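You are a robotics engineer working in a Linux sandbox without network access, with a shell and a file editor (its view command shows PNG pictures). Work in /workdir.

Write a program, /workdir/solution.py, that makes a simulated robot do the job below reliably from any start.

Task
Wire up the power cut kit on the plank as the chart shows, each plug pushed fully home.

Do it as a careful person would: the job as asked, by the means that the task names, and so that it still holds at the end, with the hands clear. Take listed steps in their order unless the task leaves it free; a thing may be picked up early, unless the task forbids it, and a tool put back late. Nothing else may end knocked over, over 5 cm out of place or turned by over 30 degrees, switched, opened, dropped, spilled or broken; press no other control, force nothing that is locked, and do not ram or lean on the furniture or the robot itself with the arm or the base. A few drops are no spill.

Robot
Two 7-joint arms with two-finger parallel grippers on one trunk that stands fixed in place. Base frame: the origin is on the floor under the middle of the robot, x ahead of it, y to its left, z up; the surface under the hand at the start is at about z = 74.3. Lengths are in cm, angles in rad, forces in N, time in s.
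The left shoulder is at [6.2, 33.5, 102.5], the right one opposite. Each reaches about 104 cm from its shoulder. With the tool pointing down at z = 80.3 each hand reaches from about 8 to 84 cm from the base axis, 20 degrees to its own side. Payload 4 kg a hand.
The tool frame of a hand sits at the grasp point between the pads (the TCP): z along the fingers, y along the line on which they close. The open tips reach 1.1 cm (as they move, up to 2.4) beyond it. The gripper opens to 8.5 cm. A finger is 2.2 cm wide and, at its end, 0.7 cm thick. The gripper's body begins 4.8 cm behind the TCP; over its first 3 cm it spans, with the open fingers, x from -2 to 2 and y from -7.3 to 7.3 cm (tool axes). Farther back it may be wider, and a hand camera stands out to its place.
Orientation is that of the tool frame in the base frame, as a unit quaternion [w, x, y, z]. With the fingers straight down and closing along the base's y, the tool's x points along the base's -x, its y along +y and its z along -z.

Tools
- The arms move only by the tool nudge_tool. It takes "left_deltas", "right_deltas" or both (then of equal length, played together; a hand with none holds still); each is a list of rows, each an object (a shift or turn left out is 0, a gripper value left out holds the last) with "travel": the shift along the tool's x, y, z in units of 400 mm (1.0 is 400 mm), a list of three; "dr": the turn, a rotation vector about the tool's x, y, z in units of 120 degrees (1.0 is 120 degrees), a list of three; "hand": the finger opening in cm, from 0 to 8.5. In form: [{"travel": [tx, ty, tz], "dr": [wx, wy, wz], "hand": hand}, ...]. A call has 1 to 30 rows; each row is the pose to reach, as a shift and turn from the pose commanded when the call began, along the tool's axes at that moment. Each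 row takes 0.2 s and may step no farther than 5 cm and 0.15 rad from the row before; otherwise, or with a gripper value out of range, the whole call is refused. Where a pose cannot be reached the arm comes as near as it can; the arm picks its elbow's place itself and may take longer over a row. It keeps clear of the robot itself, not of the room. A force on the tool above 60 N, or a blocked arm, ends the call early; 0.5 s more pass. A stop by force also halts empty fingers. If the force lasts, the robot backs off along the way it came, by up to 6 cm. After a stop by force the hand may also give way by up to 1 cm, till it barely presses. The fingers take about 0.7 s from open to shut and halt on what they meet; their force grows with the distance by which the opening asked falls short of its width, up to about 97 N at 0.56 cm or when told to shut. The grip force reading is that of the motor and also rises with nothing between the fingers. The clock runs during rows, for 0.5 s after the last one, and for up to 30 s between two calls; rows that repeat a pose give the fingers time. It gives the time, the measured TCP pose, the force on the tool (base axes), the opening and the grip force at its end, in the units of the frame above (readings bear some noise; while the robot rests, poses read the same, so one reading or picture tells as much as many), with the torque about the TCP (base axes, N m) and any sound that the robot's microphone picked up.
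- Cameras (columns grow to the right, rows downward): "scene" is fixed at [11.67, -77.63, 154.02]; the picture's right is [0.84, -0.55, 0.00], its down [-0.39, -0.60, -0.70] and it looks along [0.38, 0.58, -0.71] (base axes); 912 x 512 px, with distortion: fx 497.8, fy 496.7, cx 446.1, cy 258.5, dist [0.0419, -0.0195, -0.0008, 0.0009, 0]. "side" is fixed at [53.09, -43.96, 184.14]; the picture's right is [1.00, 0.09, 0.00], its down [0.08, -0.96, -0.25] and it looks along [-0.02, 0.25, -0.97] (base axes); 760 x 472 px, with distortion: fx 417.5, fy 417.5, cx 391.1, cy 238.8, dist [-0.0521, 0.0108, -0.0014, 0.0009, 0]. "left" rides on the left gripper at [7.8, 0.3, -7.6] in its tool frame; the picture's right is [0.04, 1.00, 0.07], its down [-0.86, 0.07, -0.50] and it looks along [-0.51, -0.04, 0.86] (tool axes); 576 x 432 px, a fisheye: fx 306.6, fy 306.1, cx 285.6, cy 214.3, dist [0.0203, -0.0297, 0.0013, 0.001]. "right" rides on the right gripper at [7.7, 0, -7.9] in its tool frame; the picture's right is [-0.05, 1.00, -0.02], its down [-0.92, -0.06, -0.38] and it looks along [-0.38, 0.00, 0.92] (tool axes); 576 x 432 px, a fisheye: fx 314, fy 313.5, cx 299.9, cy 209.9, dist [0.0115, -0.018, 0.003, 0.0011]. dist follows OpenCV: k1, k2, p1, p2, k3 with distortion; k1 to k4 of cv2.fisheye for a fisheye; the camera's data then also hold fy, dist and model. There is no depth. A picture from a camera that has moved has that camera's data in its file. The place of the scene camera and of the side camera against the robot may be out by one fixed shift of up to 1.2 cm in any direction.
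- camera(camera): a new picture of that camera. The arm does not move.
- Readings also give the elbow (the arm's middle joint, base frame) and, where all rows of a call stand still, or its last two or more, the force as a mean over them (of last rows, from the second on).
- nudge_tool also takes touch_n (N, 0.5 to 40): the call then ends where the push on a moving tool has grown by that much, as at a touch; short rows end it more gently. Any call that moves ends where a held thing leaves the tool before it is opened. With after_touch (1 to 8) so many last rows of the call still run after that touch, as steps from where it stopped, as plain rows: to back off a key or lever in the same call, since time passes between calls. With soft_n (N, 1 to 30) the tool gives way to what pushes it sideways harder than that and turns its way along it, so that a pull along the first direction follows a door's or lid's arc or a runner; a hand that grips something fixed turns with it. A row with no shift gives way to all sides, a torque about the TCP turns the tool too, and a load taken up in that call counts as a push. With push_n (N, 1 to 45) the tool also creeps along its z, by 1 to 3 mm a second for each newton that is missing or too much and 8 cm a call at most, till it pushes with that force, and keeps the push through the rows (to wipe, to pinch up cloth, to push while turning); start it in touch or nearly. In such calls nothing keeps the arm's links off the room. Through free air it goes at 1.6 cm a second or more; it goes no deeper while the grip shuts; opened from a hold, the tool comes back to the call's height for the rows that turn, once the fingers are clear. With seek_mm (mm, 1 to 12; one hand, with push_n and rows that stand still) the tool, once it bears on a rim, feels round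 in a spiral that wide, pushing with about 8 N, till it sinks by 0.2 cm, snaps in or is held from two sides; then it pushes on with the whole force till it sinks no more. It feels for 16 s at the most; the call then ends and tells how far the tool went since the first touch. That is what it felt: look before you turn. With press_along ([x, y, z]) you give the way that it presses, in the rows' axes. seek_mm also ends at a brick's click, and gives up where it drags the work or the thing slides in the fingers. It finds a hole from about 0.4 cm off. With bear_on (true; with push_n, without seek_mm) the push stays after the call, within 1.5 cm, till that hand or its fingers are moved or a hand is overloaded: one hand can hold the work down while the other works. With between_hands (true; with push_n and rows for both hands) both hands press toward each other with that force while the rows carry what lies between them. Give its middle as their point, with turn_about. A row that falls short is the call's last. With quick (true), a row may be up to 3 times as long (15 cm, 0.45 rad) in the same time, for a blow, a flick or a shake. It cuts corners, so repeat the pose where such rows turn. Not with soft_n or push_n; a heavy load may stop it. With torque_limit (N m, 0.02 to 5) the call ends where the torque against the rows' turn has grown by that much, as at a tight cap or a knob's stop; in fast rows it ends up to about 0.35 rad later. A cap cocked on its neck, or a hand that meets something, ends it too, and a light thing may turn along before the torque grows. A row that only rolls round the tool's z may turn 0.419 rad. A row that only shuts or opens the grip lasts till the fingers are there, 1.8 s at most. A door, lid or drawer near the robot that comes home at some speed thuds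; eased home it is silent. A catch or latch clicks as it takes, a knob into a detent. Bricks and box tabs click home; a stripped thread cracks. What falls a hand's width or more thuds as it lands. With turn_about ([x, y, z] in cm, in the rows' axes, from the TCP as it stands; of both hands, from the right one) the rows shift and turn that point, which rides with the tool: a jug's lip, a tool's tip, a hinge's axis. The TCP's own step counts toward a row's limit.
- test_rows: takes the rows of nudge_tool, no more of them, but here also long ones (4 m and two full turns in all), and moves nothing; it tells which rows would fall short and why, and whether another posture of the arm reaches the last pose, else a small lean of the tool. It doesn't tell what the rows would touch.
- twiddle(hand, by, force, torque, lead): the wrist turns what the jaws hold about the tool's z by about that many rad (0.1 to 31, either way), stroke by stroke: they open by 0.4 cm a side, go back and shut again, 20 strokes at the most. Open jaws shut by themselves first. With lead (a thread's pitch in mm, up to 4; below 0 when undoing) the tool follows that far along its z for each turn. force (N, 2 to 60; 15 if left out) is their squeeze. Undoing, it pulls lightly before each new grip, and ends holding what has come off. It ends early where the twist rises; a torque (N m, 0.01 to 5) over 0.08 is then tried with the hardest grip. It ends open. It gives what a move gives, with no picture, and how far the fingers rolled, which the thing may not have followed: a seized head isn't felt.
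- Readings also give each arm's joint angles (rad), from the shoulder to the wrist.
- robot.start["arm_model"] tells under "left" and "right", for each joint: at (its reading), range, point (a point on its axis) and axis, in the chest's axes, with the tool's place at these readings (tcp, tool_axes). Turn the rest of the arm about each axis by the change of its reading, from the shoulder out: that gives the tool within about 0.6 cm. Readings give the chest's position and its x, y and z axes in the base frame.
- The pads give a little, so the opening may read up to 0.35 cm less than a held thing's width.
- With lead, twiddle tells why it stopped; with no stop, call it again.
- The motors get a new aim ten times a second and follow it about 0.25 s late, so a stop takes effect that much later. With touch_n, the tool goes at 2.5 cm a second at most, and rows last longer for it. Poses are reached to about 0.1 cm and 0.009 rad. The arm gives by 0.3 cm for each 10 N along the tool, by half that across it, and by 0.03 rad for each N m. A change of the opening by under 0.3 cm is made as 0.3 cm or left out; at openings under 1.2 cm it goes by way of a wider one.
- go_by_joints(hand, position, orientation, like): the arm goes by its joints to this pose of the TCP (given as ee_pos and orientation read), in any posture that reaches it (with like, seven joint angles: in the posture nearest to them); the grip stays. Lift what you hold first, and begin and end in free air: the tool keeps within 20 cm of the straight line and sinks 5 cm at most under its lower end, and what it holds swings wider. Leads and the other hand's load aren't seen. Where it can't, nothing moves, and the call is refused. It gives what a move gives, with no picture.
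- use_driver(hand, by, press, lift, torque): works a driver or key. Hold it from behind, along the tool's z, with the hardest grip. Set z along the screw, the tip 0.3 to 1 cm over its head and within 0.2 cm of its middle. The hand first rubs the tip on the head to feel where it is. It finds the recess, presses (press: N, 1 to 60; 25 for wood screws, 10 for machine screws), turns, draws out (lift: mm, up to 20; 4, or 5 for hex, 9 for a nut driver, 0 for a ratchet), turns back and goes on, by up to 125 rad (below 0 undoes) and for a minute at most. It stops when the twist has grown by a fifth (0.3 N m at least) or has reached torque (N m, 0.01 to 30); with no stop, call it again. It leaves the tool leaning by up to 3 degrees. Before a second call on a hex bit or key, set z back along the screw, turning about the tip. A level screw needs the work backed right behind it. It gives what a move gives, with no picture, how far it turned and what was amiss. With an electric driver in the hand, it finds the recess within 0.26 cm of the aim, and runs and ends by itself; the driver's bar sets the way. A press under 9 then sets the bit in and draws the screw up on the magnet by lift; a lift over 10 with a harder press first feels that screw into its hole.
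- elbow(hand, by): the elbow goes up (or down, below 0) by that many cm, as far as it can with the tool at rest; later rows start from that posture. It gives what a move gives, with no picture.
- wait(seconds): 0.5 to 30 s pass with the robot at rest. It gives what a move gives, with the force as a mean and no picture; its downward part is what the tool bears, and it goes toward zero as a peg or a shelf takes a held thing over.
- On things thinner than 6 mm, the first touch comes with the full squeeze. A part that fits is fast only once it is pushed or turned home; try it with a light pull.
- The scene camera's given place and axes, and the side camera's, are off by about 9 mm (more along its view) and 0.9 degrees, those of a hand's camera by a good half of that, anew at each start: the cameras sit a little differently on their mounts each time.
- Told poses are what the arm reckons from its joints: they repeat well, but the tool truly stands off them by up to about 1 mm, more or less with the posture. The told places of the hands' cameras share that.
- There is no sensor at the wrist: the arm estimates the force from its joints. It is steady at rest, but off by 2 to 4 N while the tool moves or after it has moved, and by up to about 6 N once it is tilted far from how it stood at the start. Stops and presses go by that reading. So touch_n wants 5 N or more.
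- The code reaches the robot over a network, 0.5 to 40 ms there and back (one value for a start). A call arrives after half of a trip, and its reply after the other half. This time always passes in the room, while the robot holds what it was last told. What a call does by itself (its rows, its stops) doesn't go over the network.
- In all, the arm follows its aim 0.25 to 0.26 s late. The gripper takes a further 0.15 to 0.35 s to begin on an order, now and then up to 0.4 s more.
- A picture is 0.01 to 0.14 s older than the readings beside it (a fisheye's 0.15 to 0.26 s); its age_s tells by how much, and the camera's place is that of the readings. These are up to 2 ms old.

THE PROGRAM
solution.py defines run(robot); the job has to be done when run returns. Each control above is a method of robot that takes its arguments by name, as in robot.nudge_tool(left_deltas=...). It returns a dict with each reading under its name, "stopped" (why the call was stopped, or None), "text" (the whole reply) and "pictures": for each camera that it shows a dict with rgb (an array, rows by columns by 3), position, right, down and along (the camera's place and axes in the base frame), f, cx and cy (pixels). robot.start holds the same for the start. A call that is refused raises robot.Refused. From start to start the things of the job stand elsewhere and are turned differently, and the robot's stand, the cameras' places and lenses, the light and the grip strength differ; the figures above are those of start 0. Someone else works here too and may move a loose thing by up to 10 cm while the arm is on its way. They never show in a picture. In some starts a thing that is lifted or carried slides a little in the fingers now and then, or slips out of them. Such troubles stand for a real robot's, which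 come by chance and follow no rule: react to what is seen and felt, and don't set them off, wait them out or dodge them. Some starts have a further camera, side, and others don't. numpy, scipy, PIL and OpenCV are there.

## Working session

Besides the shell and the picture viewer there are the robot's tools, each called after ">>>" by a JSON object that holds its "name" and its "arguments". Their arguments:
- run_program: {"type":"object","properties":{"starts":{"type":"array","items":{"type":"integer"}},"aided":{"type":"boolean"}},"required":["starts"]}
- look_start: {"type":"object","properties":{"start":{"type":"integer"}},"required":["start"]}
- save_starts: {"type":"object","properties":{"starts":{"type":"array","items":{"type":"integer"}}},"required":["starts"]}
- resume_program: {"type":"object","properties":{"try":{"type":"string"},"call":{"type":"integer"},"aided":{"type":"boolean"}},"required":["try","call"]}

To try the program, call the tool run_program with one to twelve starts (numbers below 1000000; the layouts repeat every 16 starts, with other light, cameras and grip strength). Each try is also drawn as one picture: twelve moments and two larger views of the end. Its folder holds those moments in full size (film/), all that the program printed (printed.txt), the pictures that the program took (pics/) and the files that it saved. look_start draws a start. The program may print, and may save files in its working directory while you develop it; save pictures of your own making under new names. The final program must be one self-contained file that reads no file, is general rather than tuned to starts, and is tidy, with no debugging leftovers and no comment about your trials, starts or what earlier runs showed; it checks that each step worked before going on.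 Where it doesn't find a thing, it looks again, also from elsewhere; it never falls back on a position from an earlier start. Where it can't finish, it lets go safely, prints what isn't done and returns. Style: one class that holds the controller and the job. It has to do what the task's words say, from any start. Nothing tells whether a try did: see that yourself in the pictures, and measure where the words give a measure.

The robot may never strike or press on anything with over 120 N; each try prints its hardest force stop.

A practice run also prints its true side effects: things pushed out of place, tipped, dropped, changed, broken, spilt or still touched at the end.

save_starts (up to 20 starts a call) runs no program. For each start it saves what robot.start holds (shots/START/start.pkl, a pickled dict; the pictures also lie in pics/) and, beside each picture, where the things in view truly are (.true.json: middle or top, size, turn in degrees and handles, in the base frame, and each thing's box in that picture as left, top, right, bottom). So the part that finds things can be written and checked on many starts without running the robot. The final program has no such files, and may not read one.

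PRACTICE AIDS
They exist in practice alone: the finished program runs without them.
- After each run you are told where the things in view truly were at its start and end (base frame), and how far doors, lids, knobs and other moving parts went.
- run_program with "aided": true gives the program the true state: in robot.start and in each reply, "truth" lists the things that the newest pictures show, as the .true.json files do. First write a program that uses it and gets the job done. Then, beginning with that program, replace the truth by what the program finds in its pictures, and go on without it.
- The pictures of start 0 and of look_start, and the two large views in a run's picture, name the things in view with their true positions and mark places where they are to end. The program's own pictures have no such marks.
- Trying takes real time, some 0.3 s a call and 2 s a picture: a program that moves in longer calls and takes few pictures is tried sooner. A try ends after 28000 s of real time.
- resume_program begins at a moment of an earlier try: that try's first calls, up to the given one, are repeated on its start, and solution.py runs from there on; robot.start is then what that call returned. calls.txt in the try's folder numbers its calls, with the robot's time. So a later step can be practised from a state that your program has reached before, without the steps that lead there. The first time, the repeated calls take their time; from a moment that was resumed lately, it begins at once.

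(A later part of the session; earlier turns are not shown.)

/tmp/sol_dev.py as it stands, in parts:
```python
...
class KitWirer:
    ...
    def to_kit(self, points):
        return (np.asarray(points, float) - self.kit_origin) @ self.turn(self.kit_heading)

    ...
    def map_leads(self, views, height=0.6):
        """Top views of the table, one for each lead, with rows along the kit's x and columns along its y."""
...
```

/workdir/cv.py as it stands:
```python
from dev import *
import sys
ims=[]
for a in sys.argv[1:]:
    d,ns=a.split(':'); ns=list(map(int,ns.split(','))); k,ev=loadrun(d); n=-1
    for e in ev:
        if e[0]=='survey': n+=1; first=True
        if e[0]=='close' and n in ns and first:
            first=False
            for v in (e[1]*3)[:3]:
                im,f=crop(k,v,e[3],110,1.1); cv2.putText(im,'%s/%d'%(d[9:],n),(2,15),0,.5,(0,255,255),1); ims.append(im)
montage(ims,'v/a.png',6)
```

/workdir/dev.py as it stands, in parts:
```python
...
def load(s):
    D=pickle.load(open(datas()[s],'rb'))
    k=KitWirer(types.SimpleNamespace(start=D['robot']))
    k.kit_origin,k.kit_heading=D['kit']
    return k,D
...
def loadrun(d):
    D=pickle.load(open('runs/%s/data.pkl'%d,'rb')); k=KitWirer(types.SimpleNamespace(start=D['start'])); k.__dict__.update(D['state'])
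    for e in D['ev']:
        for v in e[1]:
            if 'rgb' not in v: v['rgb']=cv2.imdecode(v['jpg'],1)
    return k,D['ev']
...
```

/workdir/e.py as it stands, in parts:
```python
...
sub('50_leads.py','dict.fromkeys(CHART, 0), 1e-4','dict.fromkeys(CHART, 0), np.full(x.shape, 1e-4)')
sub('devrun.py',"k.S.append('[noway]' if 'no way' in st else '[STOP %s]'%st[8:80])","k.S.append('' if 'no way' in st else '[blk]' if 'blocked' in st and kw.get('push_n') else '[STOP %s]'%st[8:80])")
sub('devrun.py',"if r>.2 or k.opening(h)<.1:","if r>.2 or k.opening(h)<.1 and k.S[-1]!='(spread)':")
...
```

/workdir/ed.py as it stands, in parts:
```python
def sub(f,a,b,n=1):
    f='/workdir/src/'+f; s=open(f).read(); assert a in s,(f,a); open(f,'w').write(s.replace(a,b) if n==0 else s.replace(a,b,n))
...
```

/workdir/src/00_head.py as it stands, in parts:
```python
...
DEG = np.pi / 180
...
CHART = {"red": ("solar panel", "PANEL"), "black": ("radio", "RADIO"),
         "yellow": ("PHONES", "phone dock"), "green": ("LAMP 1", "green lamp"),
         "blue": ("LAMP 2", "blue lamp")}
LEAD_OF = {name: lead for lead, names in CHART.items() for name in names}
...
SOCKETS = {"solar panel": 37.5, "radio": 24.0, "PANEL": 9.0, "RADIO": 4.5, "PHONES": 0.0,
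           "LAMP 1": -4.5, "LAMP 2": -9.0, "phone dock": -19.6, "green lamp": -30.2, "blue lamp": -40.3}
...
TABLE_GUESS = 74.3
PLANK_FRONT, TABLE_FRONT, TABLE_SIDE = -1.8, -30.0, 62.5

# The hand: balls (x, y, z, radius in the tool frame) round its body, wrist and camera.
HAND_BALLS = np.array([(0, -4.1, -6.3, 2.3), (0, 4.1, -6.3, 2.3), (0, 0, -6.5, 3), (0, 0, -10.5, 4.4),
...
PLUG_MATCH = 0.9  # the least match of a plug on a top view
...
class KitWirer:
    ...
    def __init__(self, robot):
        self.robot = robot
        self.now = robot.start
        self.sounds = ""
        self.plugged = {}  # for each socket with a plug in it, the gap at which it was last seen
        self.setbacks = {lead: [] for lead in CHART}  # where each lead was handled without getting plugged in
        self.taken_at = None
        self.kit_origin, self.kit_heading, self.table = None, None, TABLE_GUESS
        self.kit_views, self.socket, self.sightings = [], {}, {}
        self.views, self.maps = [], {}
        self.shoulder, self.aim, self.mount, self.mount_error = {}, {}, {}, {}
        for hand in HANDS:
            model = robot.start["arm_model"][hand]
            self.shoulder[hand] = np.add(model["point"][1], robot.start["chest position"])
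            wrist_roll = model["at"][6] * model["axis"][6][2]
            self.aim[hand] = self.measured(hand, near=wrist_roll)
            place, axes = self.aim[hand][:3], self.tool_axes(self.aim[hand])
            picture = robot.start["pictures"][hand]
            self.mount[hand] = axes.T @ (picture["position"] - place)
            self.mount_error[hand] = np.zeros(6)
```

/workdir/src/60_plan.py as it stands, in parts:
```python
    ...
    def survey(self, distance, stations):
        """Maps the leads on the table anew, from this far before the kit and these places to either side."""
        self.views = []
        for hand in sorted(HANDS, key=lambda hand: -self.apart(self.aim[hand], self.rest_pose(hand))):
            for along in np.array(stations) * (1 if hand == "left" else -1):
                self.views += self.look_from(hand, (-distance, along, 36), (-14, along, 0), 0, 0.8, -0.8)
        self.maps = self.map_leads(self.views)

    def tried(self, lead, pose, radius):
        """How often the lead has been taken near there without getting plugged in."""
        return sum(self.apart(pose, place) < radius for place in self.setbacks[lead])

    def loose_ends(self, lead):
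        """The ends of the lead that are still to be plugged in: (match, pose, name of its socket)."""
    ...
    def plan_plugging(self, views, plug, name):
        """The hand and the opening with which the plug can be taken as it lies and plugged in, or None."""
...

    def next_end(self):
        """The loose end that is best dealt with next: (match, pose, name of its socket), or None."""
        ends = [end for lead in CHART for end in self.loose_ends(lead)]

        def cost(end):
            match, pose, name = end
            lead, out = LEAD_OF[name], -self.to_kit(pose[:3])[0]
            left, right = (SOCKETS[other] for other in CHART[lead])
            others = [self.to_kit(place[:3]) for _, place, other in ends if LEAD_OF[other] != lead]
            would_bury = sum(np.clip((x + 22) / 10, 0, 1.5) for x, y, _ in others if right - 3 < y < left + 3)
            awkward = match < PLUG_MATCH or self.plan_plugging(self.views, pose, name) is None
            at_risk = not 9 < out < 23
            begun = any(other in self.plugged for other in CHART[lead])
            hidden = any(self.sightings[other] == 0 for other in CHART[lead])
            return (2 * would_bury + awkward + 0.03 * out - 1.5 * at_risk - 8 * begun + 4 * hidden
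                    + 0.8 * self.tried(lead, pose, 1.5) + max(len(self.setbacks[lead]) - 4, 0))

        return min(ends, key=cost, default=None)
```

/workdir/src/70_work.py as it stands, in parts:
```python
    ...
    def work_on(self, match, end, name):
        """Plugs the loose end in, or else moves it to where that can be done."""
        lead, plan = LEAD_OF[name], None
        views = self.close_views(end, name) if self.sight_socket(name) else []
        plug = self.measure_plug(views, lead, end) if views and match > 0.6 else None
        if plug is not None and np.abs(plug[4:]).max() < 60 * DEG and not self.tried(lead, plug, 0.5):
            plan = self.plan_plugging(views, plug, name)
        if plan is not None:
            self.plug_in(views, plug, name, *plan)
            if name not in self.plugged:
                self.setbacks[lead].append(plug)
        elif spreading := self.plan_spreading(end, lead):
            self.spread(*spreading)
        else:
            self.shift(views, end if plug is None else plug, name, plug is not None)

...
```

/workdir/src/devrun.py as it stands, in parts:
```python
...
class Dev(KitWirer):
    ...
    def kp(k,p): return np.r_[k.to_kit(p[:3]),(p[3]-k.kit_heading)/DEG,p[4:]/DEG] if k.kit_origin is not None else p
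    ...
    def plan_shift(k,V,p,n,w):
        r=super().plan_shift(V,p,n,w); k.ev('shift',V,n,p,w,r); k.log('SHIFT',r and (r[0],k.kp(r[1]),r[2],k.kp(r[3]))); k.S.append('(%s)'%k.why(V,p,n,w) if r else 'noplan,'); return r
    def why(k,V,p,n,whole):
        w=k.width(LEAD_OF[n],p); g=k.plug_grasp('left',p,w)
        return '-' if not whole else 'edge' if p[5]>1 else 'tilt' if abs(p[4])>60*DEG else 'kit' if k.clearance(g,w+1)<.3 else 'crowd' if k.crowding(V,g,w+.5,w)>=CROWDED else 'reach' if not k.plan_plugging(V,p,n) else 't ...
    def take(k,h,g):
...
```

```bash
cd /workdir && cp -r src src_v3 && cat ed.py && cat > e1.py <<'E'
from ed import *
sub('src/00_head.py','PLANK_FRONT, TABLE_FRONT, TABLE_SIDE = -1.8, -30.0, 62.5\n','PLANK_FRONT, TABLE_FRONT, TABLE_SIDE = -1.8, -30.0, 62.5\nBRINK = 4.5  # the strip along the table\'s edges from which one lead could sweep another one off\n')
sub('src/00_head.py','self.views, self.maps = [], {}','self.views, self.maps, self.ends = [], {}, []')
sub('src/60_plan.py','''        self.maps = self.map_leads(self.views)
''','''        self.maps = self.map_leads(self.views)
        self.ends = [end for lead in CHART for end in self.loose_ends(lead)]
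''')
s=open('src/60_plan.py').read()
i=s.index('    def next_end(self):')
s=s[:i]+'''    def on_the_brink(self, lead, end):
        """Whether the end lies by the table's edge, with no socket to keep its lead from falling."""
        x, y, _ = self.to_kit(end[:3])
        return min(x - TABLE_FRONT, TABLE_SIDE - abs(y)) < BRINK and not self.plugged.keys() & CHART[lead]

    def would_bury(self, lead):
        """About how many loose plugs the lead would hang over or fence in, once it is plugged in."""
        left, right = (SOCKETS[name] for name in CHART[lead])
        others = [self.to_kit(pose[:3]) for _, pose, name in self.ends if LEAD_OF[name] != lead]
        return sum(np.clip((x + 22) / 10, 0, 1.5) for x, y, _ in others if right - 3 < y < left + 3)

    def next_end(self):
        """The loose end that is best dealt with next: (match, pose, name of its socket), or None."""
        def cost(end):
            match, pose, name = end
            lead, out = LEAD_OF[name], -self.to_kit(pose[:3])[0]
            tries = self.tried(lead, pose, 1.5)
            urgent = self.on_the_brink(lead, pose) and self.tried(lead, pose, 8) < 3
            awkward = match < PLUG_MATCH or self.plan_plugging(self.views, pose, name) is None
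            at_risk = not 9 < out < 23
            begun = any(other in self.plugged for other in CHART[lead])
            hidden = any(self.sightings[other] == 0 for other in CHART[lead])
            return (2 * self.would_bury(lead) + awkward + (0.03 - urgent) * out - 1.5 * at_risk - 8 * begun
                    + 4 * hidden + 0.8 * tries + max(len(self.setbacks[lead]) - 4, 0))

        return min(self.ends, key=cost, default=None)
'''
open('src/60_plan.py','w').write(s)
sub('src/70_work.py','''        if plug is not None and np.abs(plug[4:]).max() < 60 * DEG and not self.tried(lead, plug, 0.5):
''','''        too_soon = self.on_the_brink(lead, end) and self.would_bury(lead) > 1.5 and len(self.setbacks[lead]) < 2
        if not (plug is None or too_soon or np.abs(plug[4:]).max() > 60 * DEG or self.tried(lead, plug, 0.5)):
''')
E
python3 e1.py; tail -5 src_v3/60_plan.py; cat > st3.py <<'E'
from dev import *
R=pickle.load(open('/tmp/edge_all.pkl','rb'))
for d,out in [r for r in R if r[1]]:
    seen=set()
    for n,name,pl,r in out:
        for l in CHART:
            if pl&set(CHART[l]): continue
            for m,p,nm in r[l]['ends']:
                if min(p[0]+30,62.5-abs(p[1]))<4.5 and (l,round(p[1]/3)) not in seen:
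                    seen.add((l,round(p[1]/3)))
                    L,Rr=(SOCKETS[a] for a in CHART[l])
                    wb=sum(np.clip((q[0]+22)/10,0,1.5) for o in CHART if o!=l for _,q,_ in r[o]['ends'] if Rr-3<q[1]<L+3)
                    print(d[:3],d[9:],n,l,round(m,2),p[[0,1,3]].round(0),round(wb,1),'did',name)
E
python3 st3.py
```

```text
def sub(f,a,b,n=1):
    f='/workdir/src/'+f; s=open(f).read(); assert a in s,(f,a); open(f,'w').write(s.replace(a,b) if n==0 else s.replace(a,b,n))
def redo(f,name,new):
    "replace a method"
    import re
    f='/workdir/src/'+f; s=open(f).read(); m=re.search(r'(    @staticmethod\n)?    def %s\(.*?\n(?=\n    (def|@|#)|\n*\Z|\n\ndef )'%name,s,re.S); assert m,name
    open(f,'w').write(s[:m.start()]+new+s[m.end()+(0 if new else 1):])
            hidden = any(self.sightings[other] == 0 for other in CHART[lead])
            return (2 * would_bury + awkward + 0.03 * out - 1.5 * at_risk - 8 * begun + 4 * hidden
                    + 0.8 * self.tried(lead, pose, 1.5) + max(len(self.setbacks[lead]) - 4, 0))

        return min(ends, key=cost, default=None)
025 12 0 green 1.26 [ -26.  -30. -128.] 4.6 did PHONES
025 4 0 black 1.22 [ -26.   20. -120.] 1.8 did PHONES
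026 32 0 black 1.26 [ -26.   22. -142.] 3.7 did blue lamp
026 34 0 black 1.23 [ -27.   19. -112.] 1.4 did solar panel
026 34 0 green 1.15 [-28. -32. -98.] 3.3 did solar panel
026 35 0 yellow 1.23 [-28.  -8. 128.] 3.0 did blue lamp
026 35 21 blue 0.87 [ -29.    2. -165.] 0 did None
026 35 24 blue 0.88 [ -29.   -3. -158.] 0 did LAMP 2
026 36 0 black 1.16 [ -26.   20. -120.] 1.8 did blue lamp
026 36 9 black 1.24 [-26.  19. -98.] 0.6 did PANEL
026 38 0 black 1.17 [-26.  20. -90.] 3.9 did solar panel
026 39 0 black 1.19 [-27.  16. -38.] 2.1 did green lamp
026 39 0 yellow 1.26 [-28.  -2. 112.] 1.0 did green lamp
026 39 4 black 1.18 [-27.  17. -38.] 0 did RADIO
027 35 0 yellow 1.2 [-28.  -8. 128.] 2.9 did blue lamp
027 38 0 black 1.12 [-26.  21. -90.] 3.9 did green lamp
030 40 0 black 1.27 [-29.  17. -98.] 1.7 did blue lamp
030 45 5 yellow 1.2 [-26.  -5. 135.] 0 did green lamp
031 36 0 black 1.19 [ -26.   20. -120.] 1.8 did solar panel
031 36 1 black 1.24 [-26.  19. -98.] 0.7 did PANEL
032 51 0 yellow 1.2 [-28.  -8. 135.] 2.9 did blue lamp
032 51 2 yellow 1.16 [-29.  -7. 135.] 1.8 did blue lamp
032 59 0 black 1.21 [-27.  13. -82.] 4.4 did blue lamp
032 60 0 green 1.17 [ -26.  -30. -128.] 4.6 did blue lampTraceback (most recent call last):
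  File "/workdir/e1.py", line 2, in <module>
    sub('src/00_head.py','PLANK_FRONT, TABLE_FRONT, TABLE_SIDE = -1.8, -30.0, 62.5\n','PLANK_FRONT, TABLE_FRONT, TABLE_SIDE = -1.8, -30.0, 62.5\nBRINK = 4.5  # the strip along the table\'s edges from which one lead could sweep another one off\n')
    ~~~^^^^^^^^^^^^^^^^^^^^^^^^^^^^^^^^^^^^^^^^^^^^^^^^^^^^^^^^^^^^^^^^^^^^^^^^^^^^^^^^^^^^^^^^^^^^^^^^^^^^^^^^^^^^^^^^^^^^^^^^^^^^^^^^^^^^^^^^^^^^^^^^^^^^^^^^^^^^^^^^^^^^^^^^^^^^^^^^^^^^^^^^^^^^^^^^^^^^^^^^^^^^^^^^^^^^^^^^^^^^^^^^^^^^^^^^^^^^^^^
  File "/workdir/ed.py", line 2, in sub
    f='/workdir/src/'+f; s=open(f).read(); assert a in s,(f,a); open(f,'w').write(s.replace(a,b) if n==0 else s.replace(a,b,n))
                           ~~~~^^^
FileNotFoundError: [Errno 2] No such file or directory: '/workdir/src/src/00_head.py'
```

```bash
cd /workdir && sed -i "s#sub('src/#sub('#" e1.py && python3 e1.py && python3 - <<'E'
from ed import *
sub('devrun.py',"return '-' if not whole else","return 'brink' if k.on_the_brink(LEAD_OF[n],p) else '-' if not whole else")
E
cat src/[0-9]*.py src/devrun.py > solution.py && cat src/[0-9]*.py | awk 'length>120' && cat > t_brink.py <<'E'
from dev import *
for d in ('032_start51','030_start40','026_start34','026_start39','032_start60'):
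    k,ev=loadrun(d)
    e=[e for e in ev if e[0]=='survey'][0]
    k.views=e[1]; k.maps=k.map_leads(k.views); k.ends=[x for l in CHART for x in k.loose_ends(l)]
    if not k.sightings: k.sightings=dict.fromkeys(SOCKETS,5)
    m,p,n=k.next_end(); r=k.plan_shift(k.views,p,n,True)
    print(d,n,round(m,2),kp(k,p),k.would_bury(LEAD_OF[n]),r[0],kp(k,r[1]),kp(k,r[3]))
E
python3 t_brink.py
```

```text
032_start51 PHONES 1.2 [-28.35  -7.6    0.49 135.     0.     0.  ] 2.9349999999999996 right [-28.35  -7.6    2.5  135.     0.     0.  ] [-19.    -0.     2.8   68.75   0.     0.  ]
030_start40 RADIO 1.27 [-28.65  17.3    0.49 -97.5    0.     0.  ] 1.6849999999999994 left [-28.65  17.3    2.5  -97.5    0.     0.  ] [-17.    15.     2.8  -68.75   0.     0.  ]
026_start34 RADIO 1.23 [ -27.3    18.65    0.49 -112.5     0.      0.  ] 1.3699999999999999 left [ -27.3    18.65    2.5  -112.5     0.      0.  ] [-15.     4.     2.8  -68.75   0.     0.  ]
026_start39 PHONES 1.26 [-27.9   -2.5    0.49 112.5    0.     0.  ] 1.04 left [-27.9  -2.5   2.5 112.5   0.    0. ] [-15.     6.     2.8   68.75   0.     0.  ]
032_start60 green lamp 1.17 [ -25.8  -30.1    0.6 -127.5    0.     0. ] 4.6499999999999995 right [ -25.8  -30.1    2.5 -127.5    0.     0. ] [-18.   -36.     2.8  -68.75   0.     0.  ]
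```

>>> {"name": "run_program", "arguments": {"starts": [67,83,82,86,72,75,76,87]}}

```text
start 67: the program ran to its end; ended at 1755 s after 1007 calls; force stops 0; side effects: none; picture: runs/034_start67/film.png
truly, at the start (base frame, cm): red lead middle [62.3, 30.0, 75.0]; red plug middle [58.8, 18.7, 75.4], turned 167.0 degrees; red plug middle [69.7, 18.1, 75.4], turned -156.0 degrees; black lead middle [56.0, 10.2, 75.0]; black plug middle [56.1, -0.8, 75.3], turned -155.0 degrees; black plug middle [64.2, 3.6, 75.3], turned -161.0 degrees; yellow lead middle [49.0, -13.7, 75.2]; yellow plug middle [40.6, -9.1, 75.3], turned 37.0 degrees; yellow plug middle [44.8, -3.2, 75.3], turned 31.0 degrees; green lead middle [49.7, -23.1, 75.2]; green plug middle [50.1, -30.2, 75.4], turned 166.0 degrees; green plug middle [42.9, -34.9, 75.4], turned 165.0 degrees; blue lead middle [63.1, -19.9, 75.0]; blue plug middle [61.8, -6.5, 75.4], turned -4.0 degrees; blue plug middle [63.1, -8.0, 75.4], turned 2.0 degrees
truly, at the end (base frame, cm): red lead middle [62.4, 18.7, 77.2]; red plug middle [69.5, 3.7, 79.5], turned -99.0 degrees; red plug middle [73.3, 32.0, 79.4], turned -96.0 degrees; black lead middle [62.0, 9.9, 77.4]; black plug middle [68.9, -0.7, 79.3], turned -98.0 degrees; black plug middle [71.5, 18.7, 79.4], turned -98.0 degrees; yellow lead middle [59.0, -13.5, 77.5]; yellow plug middle [65.8, -24.4, 79.4], turned 82.0 degrees; yellow plug middle [68.4, -5.1, 79.4], turned 83.0 degrees; green lead middle [57.5, -20.6, 77.0]; green plug middle [64.3, -34.8, 79.4], turned -98.0 degrees; green plug middle [67.8, -9.5, 79.4], turned -97.0 degrees; blue lead middle [55.7, -28.1, 77.0]; blue plug middle [67.2, -13.9, 79.4], turned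 -97.0 degrees; blue plug middle [63.0, -44.7, 79.4], turned -99.0 degrees
 PHONE:(brink) bluel:(kit) bluel:(spread) bluel:(spread) bluel:0. LAMP2:0. PHONE:(crowd) PHONE:(edge) PHONE:(spread) PHONE:(spread) phone:0. PHONE:0. LAMP1:0. green:0. solar:(kit) solar:0. PANEL:0. radio:(kit)carryX(the force on t), radio:0. RADIO:0. 2175

start 83: the program ran to its end; ended at 2029 s after 1152 calls; force stops 0; side effects: none; picture: runs/034_start83/film.png
truly, at the start (base frame, cm): red lead middle [62.4, 30.1, 75.0]; red plug middle [58.9, 19.1, 75.4], turned 163.0 degrees; red plug middle [69.7, 18.1, 75.4], turned -153.0 degrees; black lead middle [56.0, 10.3, 75.0]; black plug middle [56.1, -0.7, 75.3], turned -155.0 degrees; black plug middle [64.2, 3.6, 75.3], turned -163.0 degrees; yellow lead middle [49.0, -13.7, 75.2]; yellow plug middle [40.9, -9.1, 75.3], turned 31.0 degrees; yellow plug middle [44.8, -3.0, 75.3], turned 34.0 degrees; green lead middle [49.7, -23.0, 75.2]; green plug middle [50.1, -29.8, 75.4], turned 164.0 degrees; green plug middle [42.9, -35.0, 75.4], turned 168.0 degrees; blue lead middle [63.1, -19.9, 75.0]; blue plug middle [61.8, -6.4, 75.4], turned -5.0 degrees; blue plug middle [63.1, -8.0, 75.4], turned 3.0 degrees
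truly, at the end (base frame, cm): red lead middle [62.3, 19.0, 76.9]; red plug middle [69.5, 3.7, 79.4], turned -98.0 degrees; red plug middle [73.3, 32.1, 79.4], turned -97.0 degrees; black lead middle [63.0, 12.6, 78.0]; black plug middle [68.9, -0.6, 79.4], turned -102.0 degrees; black plug middle [71.5, 18.7, 79.4], turned -98.0 degrees; yellow lead middle [61.4, -14.0, 78.5]; yellow plug middle [68.3, -5.1, 79.4], turned -96.0 degrees; yellow plug middle [65.8, -24.4, 79.4], turned -98.0 degrees; green lead middle [57.4, -20.4, 77.4]; green plug middle [64.3, -34.8, 79.4], turned -98.0 degrees; green plug middle [67.8, -9.5, 79.4], turned -97.0 degrees; blue lead middle [56.2, -29.3, 76.5]; blue plug middle [67.2, -13.9, 79.4], turned -96.0 degrees; blue plug middle [63.0, -44.7, 79.4], turned -99.0 degrees
 PHONE:(brink) bluel:(kit) LAMP2:0. bluel:0. PHONE:0. phone:(reach)[thud] phone:(reach) phone:012. LAMP1:0. green:0. solar:(kit) radio:0. RADIO:0. solar:take0.8/1.1,aside1.12,[STOP in row 1 (left hand): the held thing left the tool; the commanded pose i]carryX(the held thing), solar:(kit)carryX(the force on t), solar:take0.7/1.2,aside1.25,carryX(the force on t), solar:carryX( the force on ), solar:(tried)take0.2/1.2, solar:carryX( the force on ),[pop]GONE, radio:0. solar:0. PANEL:0. 2587

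start 82: the program ran to its end; ended at 1721 s after 949 calls; force stops 0; side effects: none; picture: runs/034_start82/film.png
truly, at the start (base frame, cm): red lead middle [58.8, 5.5, 73.6]; red plug middle [52.8, -5.7, 73.9], turned 151.0 degrees; red plug middle [61.0, -6.5, 73.9], turned -163.0 degrees; black lead middle [54.9, 13.6, 73.5]; black plug middle [47.7, 6.8, 73.8], turned 145.0 degrees; black plug middle [50.3, 4.3, 73.8], turned 149.0 degrees; yellow lead middle [58.5, -27.0, 73.5]; yellow plug middle [54.3, -17.8, 73.8], turned 12.0 degrees; yellow plug middle [58.6, -16.9, 73.8], turned 12.0 degrees; green lead middle [40.5, -28.8, 73.6]; green plug middle [35.0, -42.3, 73.9], turned 157.0 degrees; green plug middle [47.4, -36.8, 73.9], turned 171.0 degrees; blue lead middle [53.5, -40.8, 73.5]; blue plug middle [50.7, -29.0, 73.9], turned 7.0 degrees; blue plug middle [53.5, -27.4, 73.9], turned 1.0 degrees
truly, at the end (base frame, cm): red lead middle [66.9, 5.7, 76.4]; red plug middle [77.6, 18.6, 78.0], turned 76.0 degrees; red plug middle [70.6, -8.9, 78.0], turned 76.0 degrees; black lead middle [64.3, -1.0, 76.4]; black plug middle [69.5, -13.2, 78.0], turned -109.0 degrees; black plug middle [74.2, 5.6, 78.0], turned -103.0 degrees; yellow lead middle [59.5, -26.3, 76.4]; yellow plug middle [68.4, -17.7, 78.0], turned -103.0 degrees; yellow plug middle [63.7, -36.6, 78.0], turned -105.0 degrees; green lead middle [55.5, -32.9, 75.3]; green plug middle [61.1, -46.8, 78.0], turned -105.0 degrees; green plug middle [67.3, -22.1, 77.9], turned -104.0 degrees; blue lead middle [53.6, -40.0, 75.4]; blue plug middle [66.2, -26.5, 78.0], turned -103.0 degrees; blue plug middle [58.7, -56.5, 78.0], turned -105.0 degrees
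 RADIO:01. green:(brink) radio:(reach) radio:012. PANEL:take0.7/1.3,aside1.33,carryX(the force on t), PANEL:(reach)[thud] solar:(reach) PANEL:01. solar:(reach) solar:01. bluel:01. LAMP2:(crowd) LAMP2:01. phone:0. PHONE:01. green:(crowd)carryX(: the force on), green:01. LAMP1:01. 2308

start 86: the program ran to its end; ended at 3236 s after 2089 calls; force stops 0; side effects: none; picture: runs/034_start86/film.png
truly, at the start (base frame, cm): red lead middle [55.7, 25.2, 1.6]; red plug middle [40.9, 40.6, 1.4], turned -139.0 degrees; red plug middle [74.0, 14.6, 1.4], turned 60.0 degrees; black lead middle [43.7, 43.6, 1.1]; black plug middle [52.7, 48.1, 1.2], turned -53.0 degrees; black plug middle [50.5, 51.4, 1.6], turned 177.0 degrees; yellow lead middle [48.2, 12.3, 75.0]; yellow plug middle [53.8, 19.9, 75.2], turned -9.0 degrees; yellow plug middle [58.1, 14.6, 75.2], turned -71.0 degrees; green lead middle [54.7, -21.1, 75.1]; green plug middle [57.7, -32.6, 75.4], turned -169.0 degrees; green plug middle [56.0, -31.9, 75.4], turned -176.0 degrees; blue lead middle [63.6, -15.2, 75.0]; blue plug middle [53.9, -5.6, 75.4], turned 28.0 degrees; blue plug middle [64.8, -2.0, 75.4], turned 57.0 degrees
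truly, at the end (base frame, cm): red lead middle [55.7, 25.2, 1.6]; red plug middle [40.9, 40.6, 1.4], turned -139.0 degrees; red plug middle [74.0, 14.6, 1.4], turned 60.0 degrees; black lead middle [43.7, 43.6, 1.1]; black plug middle [52.7, 48.1, 1.2], turned -53.0 degrees; black plug middle [50.5, 51.4, 1.6], turned 177.0 degrees; yellow lead middle [60.3, -1.0, 77.2]; yellow plug middle [68.2, 8.4, 79.5], turned -85.0 degrees; yellow plug middle [68.5, -10.8, 79.5], turned -94.0 degrees; green lead middle [61.1, -8.1, 77.9]; green plug middle [68.7, -21.4, 79.5], turned -91.0 degrees; green plug middle [68.3, 3.9, 79.5], turned -87.0 degrees; blue lead middle [63.7, -14.3, 78.7]; blue plug middle [68.4, -0.6, 79.5], turned 166.0 degrees; blue plug middle [69.0, -31.4, 79.5], turned -90.0 degrees
Not done: the red lead is not home in the socket solar panel.
Not done: the black lead is not home in the socket radio.
Not done: the red lead is not home in the socket PANEL.
Not done: the black lead is not home in the socket RADIO.
 again RADIO:nofit,noplan, phone:0. PHONE:0[blk]. again RADIO:nofit,(-) bluel:(kit) bluel:0. LAMP2:0. green:0. LAMP1:0. again RADIO:(-)take0.5/0.6,carryX( the force on ), again radio:(-)take0.6/0.0, again radio:(-)take0.2/0.2,carryX( the force on ), again radio:noplan, again radio:noplan, again radio:(-)take0.2/0.2,carryX( the force on ), again radio:noplan, again radio:noplan, again radio:noplan, again radio:noplan, again radio:noplan, again radio:noplan, again radio:noplan, again radio:noplan, again radio:noplan, again radio:noplan, again radio:noplan, again radio:noplan, again radio:noplan, again radio:noplan, again radio:noplan, again radio:noplan, again RADIO:noplan, again radio:noplan, again radio:noplan, again radio:noplan, again radio:noplan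, again radio:noplan, again radio:noplan, again radio:noplan, again radio:noplan, again radio:noplan, again radio:noplan, again radio:noplan, again radio:noplan, again radio:noplan, 3327

start 72: the program ran to its end; ended at 1229 s after 696 calls; force stops 0; side effects: none; picture: runs/034_start72/film.png
truly, at the start (base frame, cm): red lead middle [63.4, 25.1, 75.3]; red plug middle [58.0, 18.3, 75.4], turned 177.0 degrees; red plug middle [58.3, 13.3, 75.5], turned -159.0 degrees; black lead middle [46.0, 39.3, 75.0]; black plug middle [42.8, 28.4, 75.2], turned 174.0 degrees; black plug middle [55.5, 33.3, 75.2], turned -118.0 degrees; yellow lead middle [55.0, -4.3, 75.2]; yellow plug middle [51.0, 5.0, 75.2], turned 11.0 degrees; yellow plug middle [55.4, 5.7, 75.2], turned 7.0 degrees; green lead middle [42.6, -17.0, 74.8]; green plug middle [51.2, -24.6, 75.4], turned -118.0 degrees; green plug middle [53.7, -20.4, 75.4], turned -108.0 degrees; blue lead middle [60.2, -11.0, 75.2]; blue plug middle [60.5, 1.7, 75.4], turned -8.0 degrees; blue plug middle [64.9, 1.2, 75.4], turned -12.0 degrees
truly, at the end (base frame, cm): red lead middle [67.4, 36.9, 77.2]; red plug middle [70.2, 49.0, 79.3], turned -89.0 degrees; red plug middle [70.5, 20.1, 79.3], turned -90.0 degrees; black lead middle [62.2, 25.5, 77.2]; black plug middle [70.5, 15.8, 79.3], turned -89.0 degrees; black plug middle [70.3, 35.4, 79.3], turned -89.0 degrees; yellow lead middle [62.7, 1.4, 77.0]; yellow plug middle [70.6, 11.5, 79.3], turned -89.0 degrees; yellow plug middle [70.8, -8.0, 79.3], turned -90.0 degrees; green lead middle [65.4, -6.2, 77.7]; green plug middle [70.6, 7.1, 79.3], turned -88.0 degrees; green plug middle [70.8, -18.5, 79.3], turned -90.0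 degrees; blue lead middle [63.3, -14.7, 76.6]; blue plug middle [70.7, 2.8, 79.3], turned -89.0 degrees; blue plug middle [70.9, -28.5, 79.3], turned -90.0 degrees
 RADIO:(brink) bluel:01. LAMP2:01. green:01. LAMP1:01. phone:01. PHONE:01. PANEL:01. solar:01. radio:0. RADIO:01. 1575

start 75: the program ran to its end; ended at 1492 s after 820 calls; force stops 0; side effects: none; picture: runs/034_start75/film.png
truly, at the start (base frame, cm): red lead middle [56.5, 30.7, 75.2]; red plug middle [59.4, 17.8, 75.5], turned -170.0 degrees; red plug middle [61.4, 21.2, 75.5], turned -180.0 degrees; black lead middle [47.1, 23.6, 75.2]; black plug middle [41.0, 14.0, 75.4], turned 178.0 degrees; black plug middle [55.3, 14.7, 75.4], turned -152.0 degrees; yellow lead middle [47.3, -4.0, 75.2]; yellow plug middle [54.0, 4.2, 75.4], turned -51.0 degrees; yellow plug middle [54.2, 1.8, 75.4], turned -31.0 degrees; green lead middle [48.0, -34.5, 75.5]; green plug middle [37.7, -38.0, 75.6], turned 142.0 degrees; green plug middle [42.7, -45.5, 75.5], turned 132.0 degrees; blue lead middle [52.0, -25.6, 75.3]; blue plug middle [58.1, -13.6, 75.5], turned -24.0 degrees; blue plug middle [56.0, -14.7, 75.5], turned -28.0 degrees
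truly, at the end (base frame, cm): red lead middle [59.2, 21.8, 77.1]; red plug middle [66.6, 6.5, 79.5], turned -98.0 degrees; red plug middle [70.1, 35.0, 79.5], turned -96.0 degrees; black lead middle [58.9, 12.9, 77.5]; black plug middle [66.0, 2.2, 79.5], turned -97.0 degrees; black plug middle [68.3, 21.6, 79.5], turned -96.0 degrees; yellow lead middle [56.4, -10.2, 77.5]; yellow plug middle [65.5, -2.2, 79.5], turned -96.0 degrees; yellow plug middle [63.1, -21.5, 79.5], turned -98.0 degrees; green lead middle [55.2, -18.6, 77.5]; green plug middle [61.8, -31.9, 79.5], turned -97.0 degrees; green plug middle [65.0, -6.5, 79.5], turned -96.0 degrees; blue lead middle [53.8, -24.2, 76.6]; blue plug middle [64.5, -10.8, 79.5], turned -97.0 degrees; blue plug middle [60.5, -41.8, 79.5], turned -98.0 degrees
 RADIO:(brink) bluel:(spread)take0.3/0.0, LAMP2:0. bluel:(kit) bluel:0. phone:(spread) phone:0. PHONE:0. LAMP1:0. green:0. solar:0. PANEL:0. radio:00101. RADIO:0. 1928

start 76: the program ran to its end; ended at 1773 s after 965 calls; force stops 1, the hardest at 60 N; side effects: none; picture: runs/034_start76/film.png
truly, at the start (base frame, cm): red lead middle [56.7, 19.5, 74.3]; red plug middle [59.3, 5.0, 74.6], turned -151.0 degrees; red plug middle [63.5, 12.6, 74.6], turned -151.0 degrees; black lead middle [50.6, 24.2, 74.4]; black plug middle [51.1, 11.7, 74.5], turned -173.0 degrees; black plug middle [58.0, 20.0, 74.5], turned -175.0 degrees; yellow lead middle [57.1, -16.5, 74.4]; yellow plug middle [54.6, -6.7, 74.5], turned 2.0 degrees; yellow plug middle [59.0, -6.6, 74.5], turned 1.0 degrees; green lead middle [49.9, -24.0, 74.3]; green plug middle [40.5, -30.7, 74.6], turned 137.0 degrees; green plug middle [43.7, -33.8, 74.6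], turned 137.0 degrees; blue lead middle [61.7, -27.9, 74.4]; blue plug middle [57.9, -15.5, 74.6], turned 9.0 degrees; blue plug middle [64.2, -16.0, 74.6], turned 46.0 degrees
truly, at the end (base frame, cm): red lead middle [61.9, 20.6, 76.1]; red plug middle [69.1, 4.7, 78.6], turned -97.0 degrees; red plug middle [72.5, 33.4, 78.6], turned -96.0 degrees; black lead middle [61.5, 10.9, 76.5]; black plug middle [68.6, 0.4, 78.5], turned -97.0 degrees; black plug middle [70.8, 19.9, 78.6], turned -96.0 degrees; yellow lead middle [59.2, -12.6, 76.0]; yellow plug middle [68.1, -3.9, 78.6], turned -95.0 degrees; yellow plug middle [65.9, -23.2, 78.6], turned -98.0 degrees; green lead middle [60.0, -20.3, 77.5]; green plug middle [64.6, -33.6, 78.6], turned -171.0 degrees; green plug middle [67.6, -8.1, 78.6], turned 173.0 degrees; blue lead middle [59.8, -26.2, 76.7]; blue plug middle [67.1, -12.4, 78.6], turned -96.0 degrees; blue plug middle [63.4, -43.5, 78.6], turned -98.0 degrees
 bluel:(kit) LAMP2:(crowd)[STOP in row 5 (right hand): the force on the tool passed its limit at 60 N (t]carryX( the force on ), bluel:01. LAMP2:(crowd)[STOP in row 1 (right hand): the held thing left the tool; the commanded pose ]carryX( the held thin), LAMP2:(crowd) LAMP2:(crowd) green:(brink) LAMP2:(crowd) LAMP2:01. phone:01. PHONE:01. green:01. LAMP1:01. solar:0. PANEL:01. radio:(crowd) radio:0. RADIO:0. 2231

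start 87: the program ran to its end; ended at 2889 s after 1625 calls; force stops 0; side effects: none; picture: runs/034_start87/film.png
truly, at the start (base frame, cm): red lead middle [58.1, 41.6, 75.2]; red plug middle [54.0, 37.3, 75.6], turned 173.0 degrees; red plug middle [56.7, 27.9, 75.6], turned -144.0 degrees; black lead middle [35.5, 41.7, 75.0]; black plug middle [40.1, 31.9, 75.4], turned -122.0 degrees; black plug middle [44.8, 37.9, 75.4], turned -139.0 degrees; yellow lead middle [46.0, 4.4, 75.4]; yellow plug middle [40.9, 13.0, 75.4], turned 21.0 degrees; yellow plug middle [45.4, 14.8, 75.4], turned 11.0 degrees; green lead middle [54.4, -17.3, 75.2]; green plug middle [49.0, -29.1, 75.6], turned 139.0 degrees; green plug middle [55.5, -25.5, 75.6], turned 124.0 degrees; blue lead middle [50.7, 4.3, 75.2]; blue plug middle [49.4, 17.5, 75.6], turned 5.0 degrees; blue plug middle [54.1, 16.5, 75.6], turned -11.0 degrees
truly, at the end (base frame, cm): red lead middle [59.4, 43.1, 77.2]; red plug middle [63.1, 55.7, 79.5], turned -84.0 degrees; red plug middle [66.2, 27.2, 79.5], turned -85.0 degrees; black lead middle [57.3, 31.9, 77.4]; black plug middle [66.7, 22.8, 79.6], turned -84.0 degrees; black plug middle [64.5, 42.3, 79.5], turned -83.0 degrees; yellow lead middle [62.3, 7.6, 78.0]; yellow plug middle [67.1, 18.4, 79.6], turned -82.0 degrees; yellow plug middle [69.3, -0.9, 79.5], turned -84.0 degrees; green lead middle [64.6, 1.4, 78.0]; green plug middle [70.3, -11.3, 79.6], turned -85.0 degrees; green plug middle [67.6, 14.1, 79.5], turned -84.0 degrees; blue lead middle [60.9, -6.4, 76.8]; blue plug middle [68.0, 9.7, 79.5], turned -82.0 degrees; blue plug middle [71.2, -21.3, 79.6], turned -84.0 degrees
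 PHONE:0. RADIO:(brink) phone:(reach) phone:aside1.88, phone:aside1.88, phone:aside1.83, phone:aside1.83, phone:aside1.83, phone:aside1.83, phone:(tried) phone:(tried) phone:aside1.88, phone:aside1.88, green:0. LAMP1:0. phone:aside1.88, PANEL:0. solar:0. radio:0. RADIO:0. bluel:0. LAMP2:0. phone:aside1.88, phone:aside1.88,carryX( the force on ), phone:(edge) phone:aside1.88, phone:aside1.88,carryX( the force on ), phone:(crowd) phone:aside1.88, phone:aside1.88, phone:aside1.88, phone:(tried)take0.4/0.0, phone:aside1.88, phone:(tried) phone:aside1.88, phone:(tried) phone:aside1.88, phone:(tried) phone:0. 3571
```

```bash
cd /workdir; cat sec.sh; grep TAKE runs/034_start87/log.txt | tr '\n' ' '; echo; ./sec.sh 034_start87 3 | cut -c1-170 | tail -14; echo; ./sec.sh 034_start76 1 | cut -c1-260 | tail -16; grep -B4 -A2 "passed its limit" runs/032_start63/log.txt | cut -c1-260; python3 cv.py 034_start87:3,4,5,9
```

```text
#!/bin/bash
# sec.sh run round [grep]
awk -v n=$2 '/^=====/{p=($2==n)} p' runs/$1/log.txt | sed -E 's/ +/ /g; s/stopped in row [0-9]+ \([a-z]+ hand\): //; s/nudge //' | sed -E "s, J .*,," | cut -c1-150 | grep -E "${3:-.}"
TAKE 0.04 1.59 TAKE 0.0 1.65 TAKE 0.0 1.65 TAKE -0.03 1.88 TAKE -0.08 1.88 TAKE 0.01 1.83 TAKE 0.03 1.83 TAKE 0.01 1.83 TAKE 0.02 1.83 TAKE 0.02 0.2 TAKE 0.03 0.61 TAKE 0.04 1.88 TAKE 0.03 1.88 TAKE -0.01 1.16 TAKE 0.04 1.19 TAKE 0.02 1.88 TAKE -0.01 1.19 TAKE 0.04 1.19 TAKE 0.03 1.65 TAKE -0.03 1.65 TAKE 0.05 1.16 TAKE -0.01 1.16 TAKE 0.03 1.88 TAKE -0.03 1.88 TAKE 0.02 0.55 TAKE -0.0 1.88 TAKE -0.03 1.88 TAKE 0.01 0.2 TAKE 0.06 1.88 TAKE -0.01 1.88 TAKE 0.04 1.88 TAKE 0.36 0.0 TAKE 0.0 1.88 TAKE 0.0 0.61 TAKE 0.08 1.88 TAKE 0.04 0.17 TAKE -0.0 1.88 TAKE 0.02 0.23 TAKE -0.0 1.65 
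FIT 4 [ -17.79 4.7 0.49 -156.36 -0.01 -0.03] true None
 l [ -16.57 5.28 4.18 -156.45 29.93 -0.15] [0.4 1.1 0.3] 2.64 377.7
 l [ -16.57 5.27 2.68 -156.45 29.93 -0.15] [ 0.1 -1. 0.1] 2.64 379.3
 l [ -16.57 5.27 2.68 -156.45 29.93 -0.15] [ 0.1 -1. 0.1] 1.88 380.6
TAKE -0.03 1.88
 l [-12.02 -8.93 3.12 -68.92 30.06 -0.12] [-0.7 0.2 0.1] 1.88 393.7
 l [-12.02 -8.92 3.08 -68.92 30.06 -0.12] [-0.8 0.5 -0.3] 2.87 394.8
 l [-12.72 -7.1 7.56 -68.78 30.12 0.01] [-0.1 1.3 -0.3] 2.87 397.4
 l [-12.73 -7.11 15.98 -68.78 30.12 0.01] [ 0.2 1.3 -1.2] 2.87 401.3
 l [-19.18 12.49 26.66 -0.29 8.95 -0.11] [-0.1 -0.7 0.1] 8.47 404.2
 l [-19.15 36.52 26.61 0.06 8.84 -0.02] [ 0.3 -0.4 -0.2] 8.47 407.4
 l [-28.86 32.18 34.06 -6.49 -0.11 0.11] [-0.5 -1.1 0.1] 8.47 410.2
 r [-18.39 -11.89 27.38 -0.07 8.71 -0.23] [-0.3 -0.2 -0.1] 8.53 413.5
 r [-18.36 -35.92 27.35 -0.06 8.83 -0.13] [0.5 0.3 1.2] 8.53 416.8

SHIFT ('right', array([-13.32, -10.88, 2.5 , 94.85, 0. , 0. ]), np.float64(4.100047550152713), array([-14. , 2. , 2.8 , 68.75, 0. , 0. ]))
 r [-13.32 -10.85 6.47 95. -0. 0.16] [ 1.7 0. -0.7] 4.12 281.8
 r [-13.29 -10.88 3.96 94.92 0. -0. ] [ 1. 1.1 -1.9] 4.12 284.6
 r [-13.26 -10.88 2.48 94.92 0. -0. ] [ 2.2 0.1 -1.1] 4.12 286.1
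 r [-13.26 -10.88 2.49 94.92 0. -0. ] [ 1.2 1.2 -0.4] 1.16 287.6
TAKE -0.01 1.16
 r [-13.88 -10.85 8.99 94.6 0.08 0.08] [-0.5 2. 1.3] 1.23 291.2 the force on the tool passed its limit at 60 N (the reading
 r [-13.89 -10.9 2.95 94.6 -0. 0.16] [ 1.6 1.9 -0.7] 1.2 294.3
 r [-13.88 -10.88 3.05 95.08 0.08 0.08] [ 1.8 1.2 -0.9] 2.2 295.4
 r [-13.84 -10.92 8.06 95.08 0.08 0.08] [ 1.3 1.6 -0.5] 2.2 298.0
 r [-13.87 -10.86 16.04 95.08 0.08 0.08] [ 2.3 0.7 -2. ] 2.2 301.7
 r [-19.13 -12.26 26.73 0.14 9.08 -0.05] [-1. 2.5 -2.6] 8.51 305.0
 r [-19.13 -36.24 26.67 0.27 9.08 0.05] [ 1.3 1.4 -1.2] 8.51 308.0
 r [-28.09 -47.07 34. 6.7 0.11 0.23] [1.5 2.7 0.9] 8.51 311.0
 l [-18.77 12.23 27.26 0.15 8.85 0.05] [ 1.2 -0.1 0.6] 8.51 314.3
 l [-18.78 36.17 27.13 0.16 8.84 0.16] [ 0.1 -0.2 1.6] 8.51 318.1
   nudge l [ -4.99  -8.63   4.35 100.7   -3.37 -17.71] [-0.1  1.   2.8] 2.16 1466.5     J [ 0.8  0.9  0.4  1.4 -0.3  0.6 -2.1]
   nudge l [ -4.94  -8.63   2.83 100.69  -3.29 -17.8 ] [-0.6  0.6  2.1] 2.16 1468.1     J [ 0.8  1.   0.4  1.4 -0.3  0.6 -2.1]
   nudge l [ -4.91  -8.76   3.17 100.65  -3.46 -17.96] [-1.7 -0.5  6.5] 0.49 1469.4     J [ 0.8  1.   0.4  1.4 -0.3  0.6 -2.1]
TAKE 0.3 0.49
   nudge l [ -4.91  -8.88   3.46 100.7   -3.74 -18.19] [-1.7  0.8  1.3] 0.0 1470.2  stopped in row 1 (left hand): the force on the tool passed its limit at 60 N (the readings   J [ 0.8  0.9  0.4  1.4 -0.3  0.6 -2.1]
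   nudge l [ -4.91  -8.88   3.45 100.7   -3.74 -18.19] [-1.6  0.8  1.4] 1.59 1471.3     J [ 0.8  0.9  0.4  1.4 -0.3  0.6 -2.1]
   nudge l [ -6.19  -8.82   8.23 100.7   -3.74 -18.19] [0.8 0.6 1. ] 1.59 1473.9     J [ 0.8  0.9  0.4  1.4 -0.3  0.6 -2.1]
```

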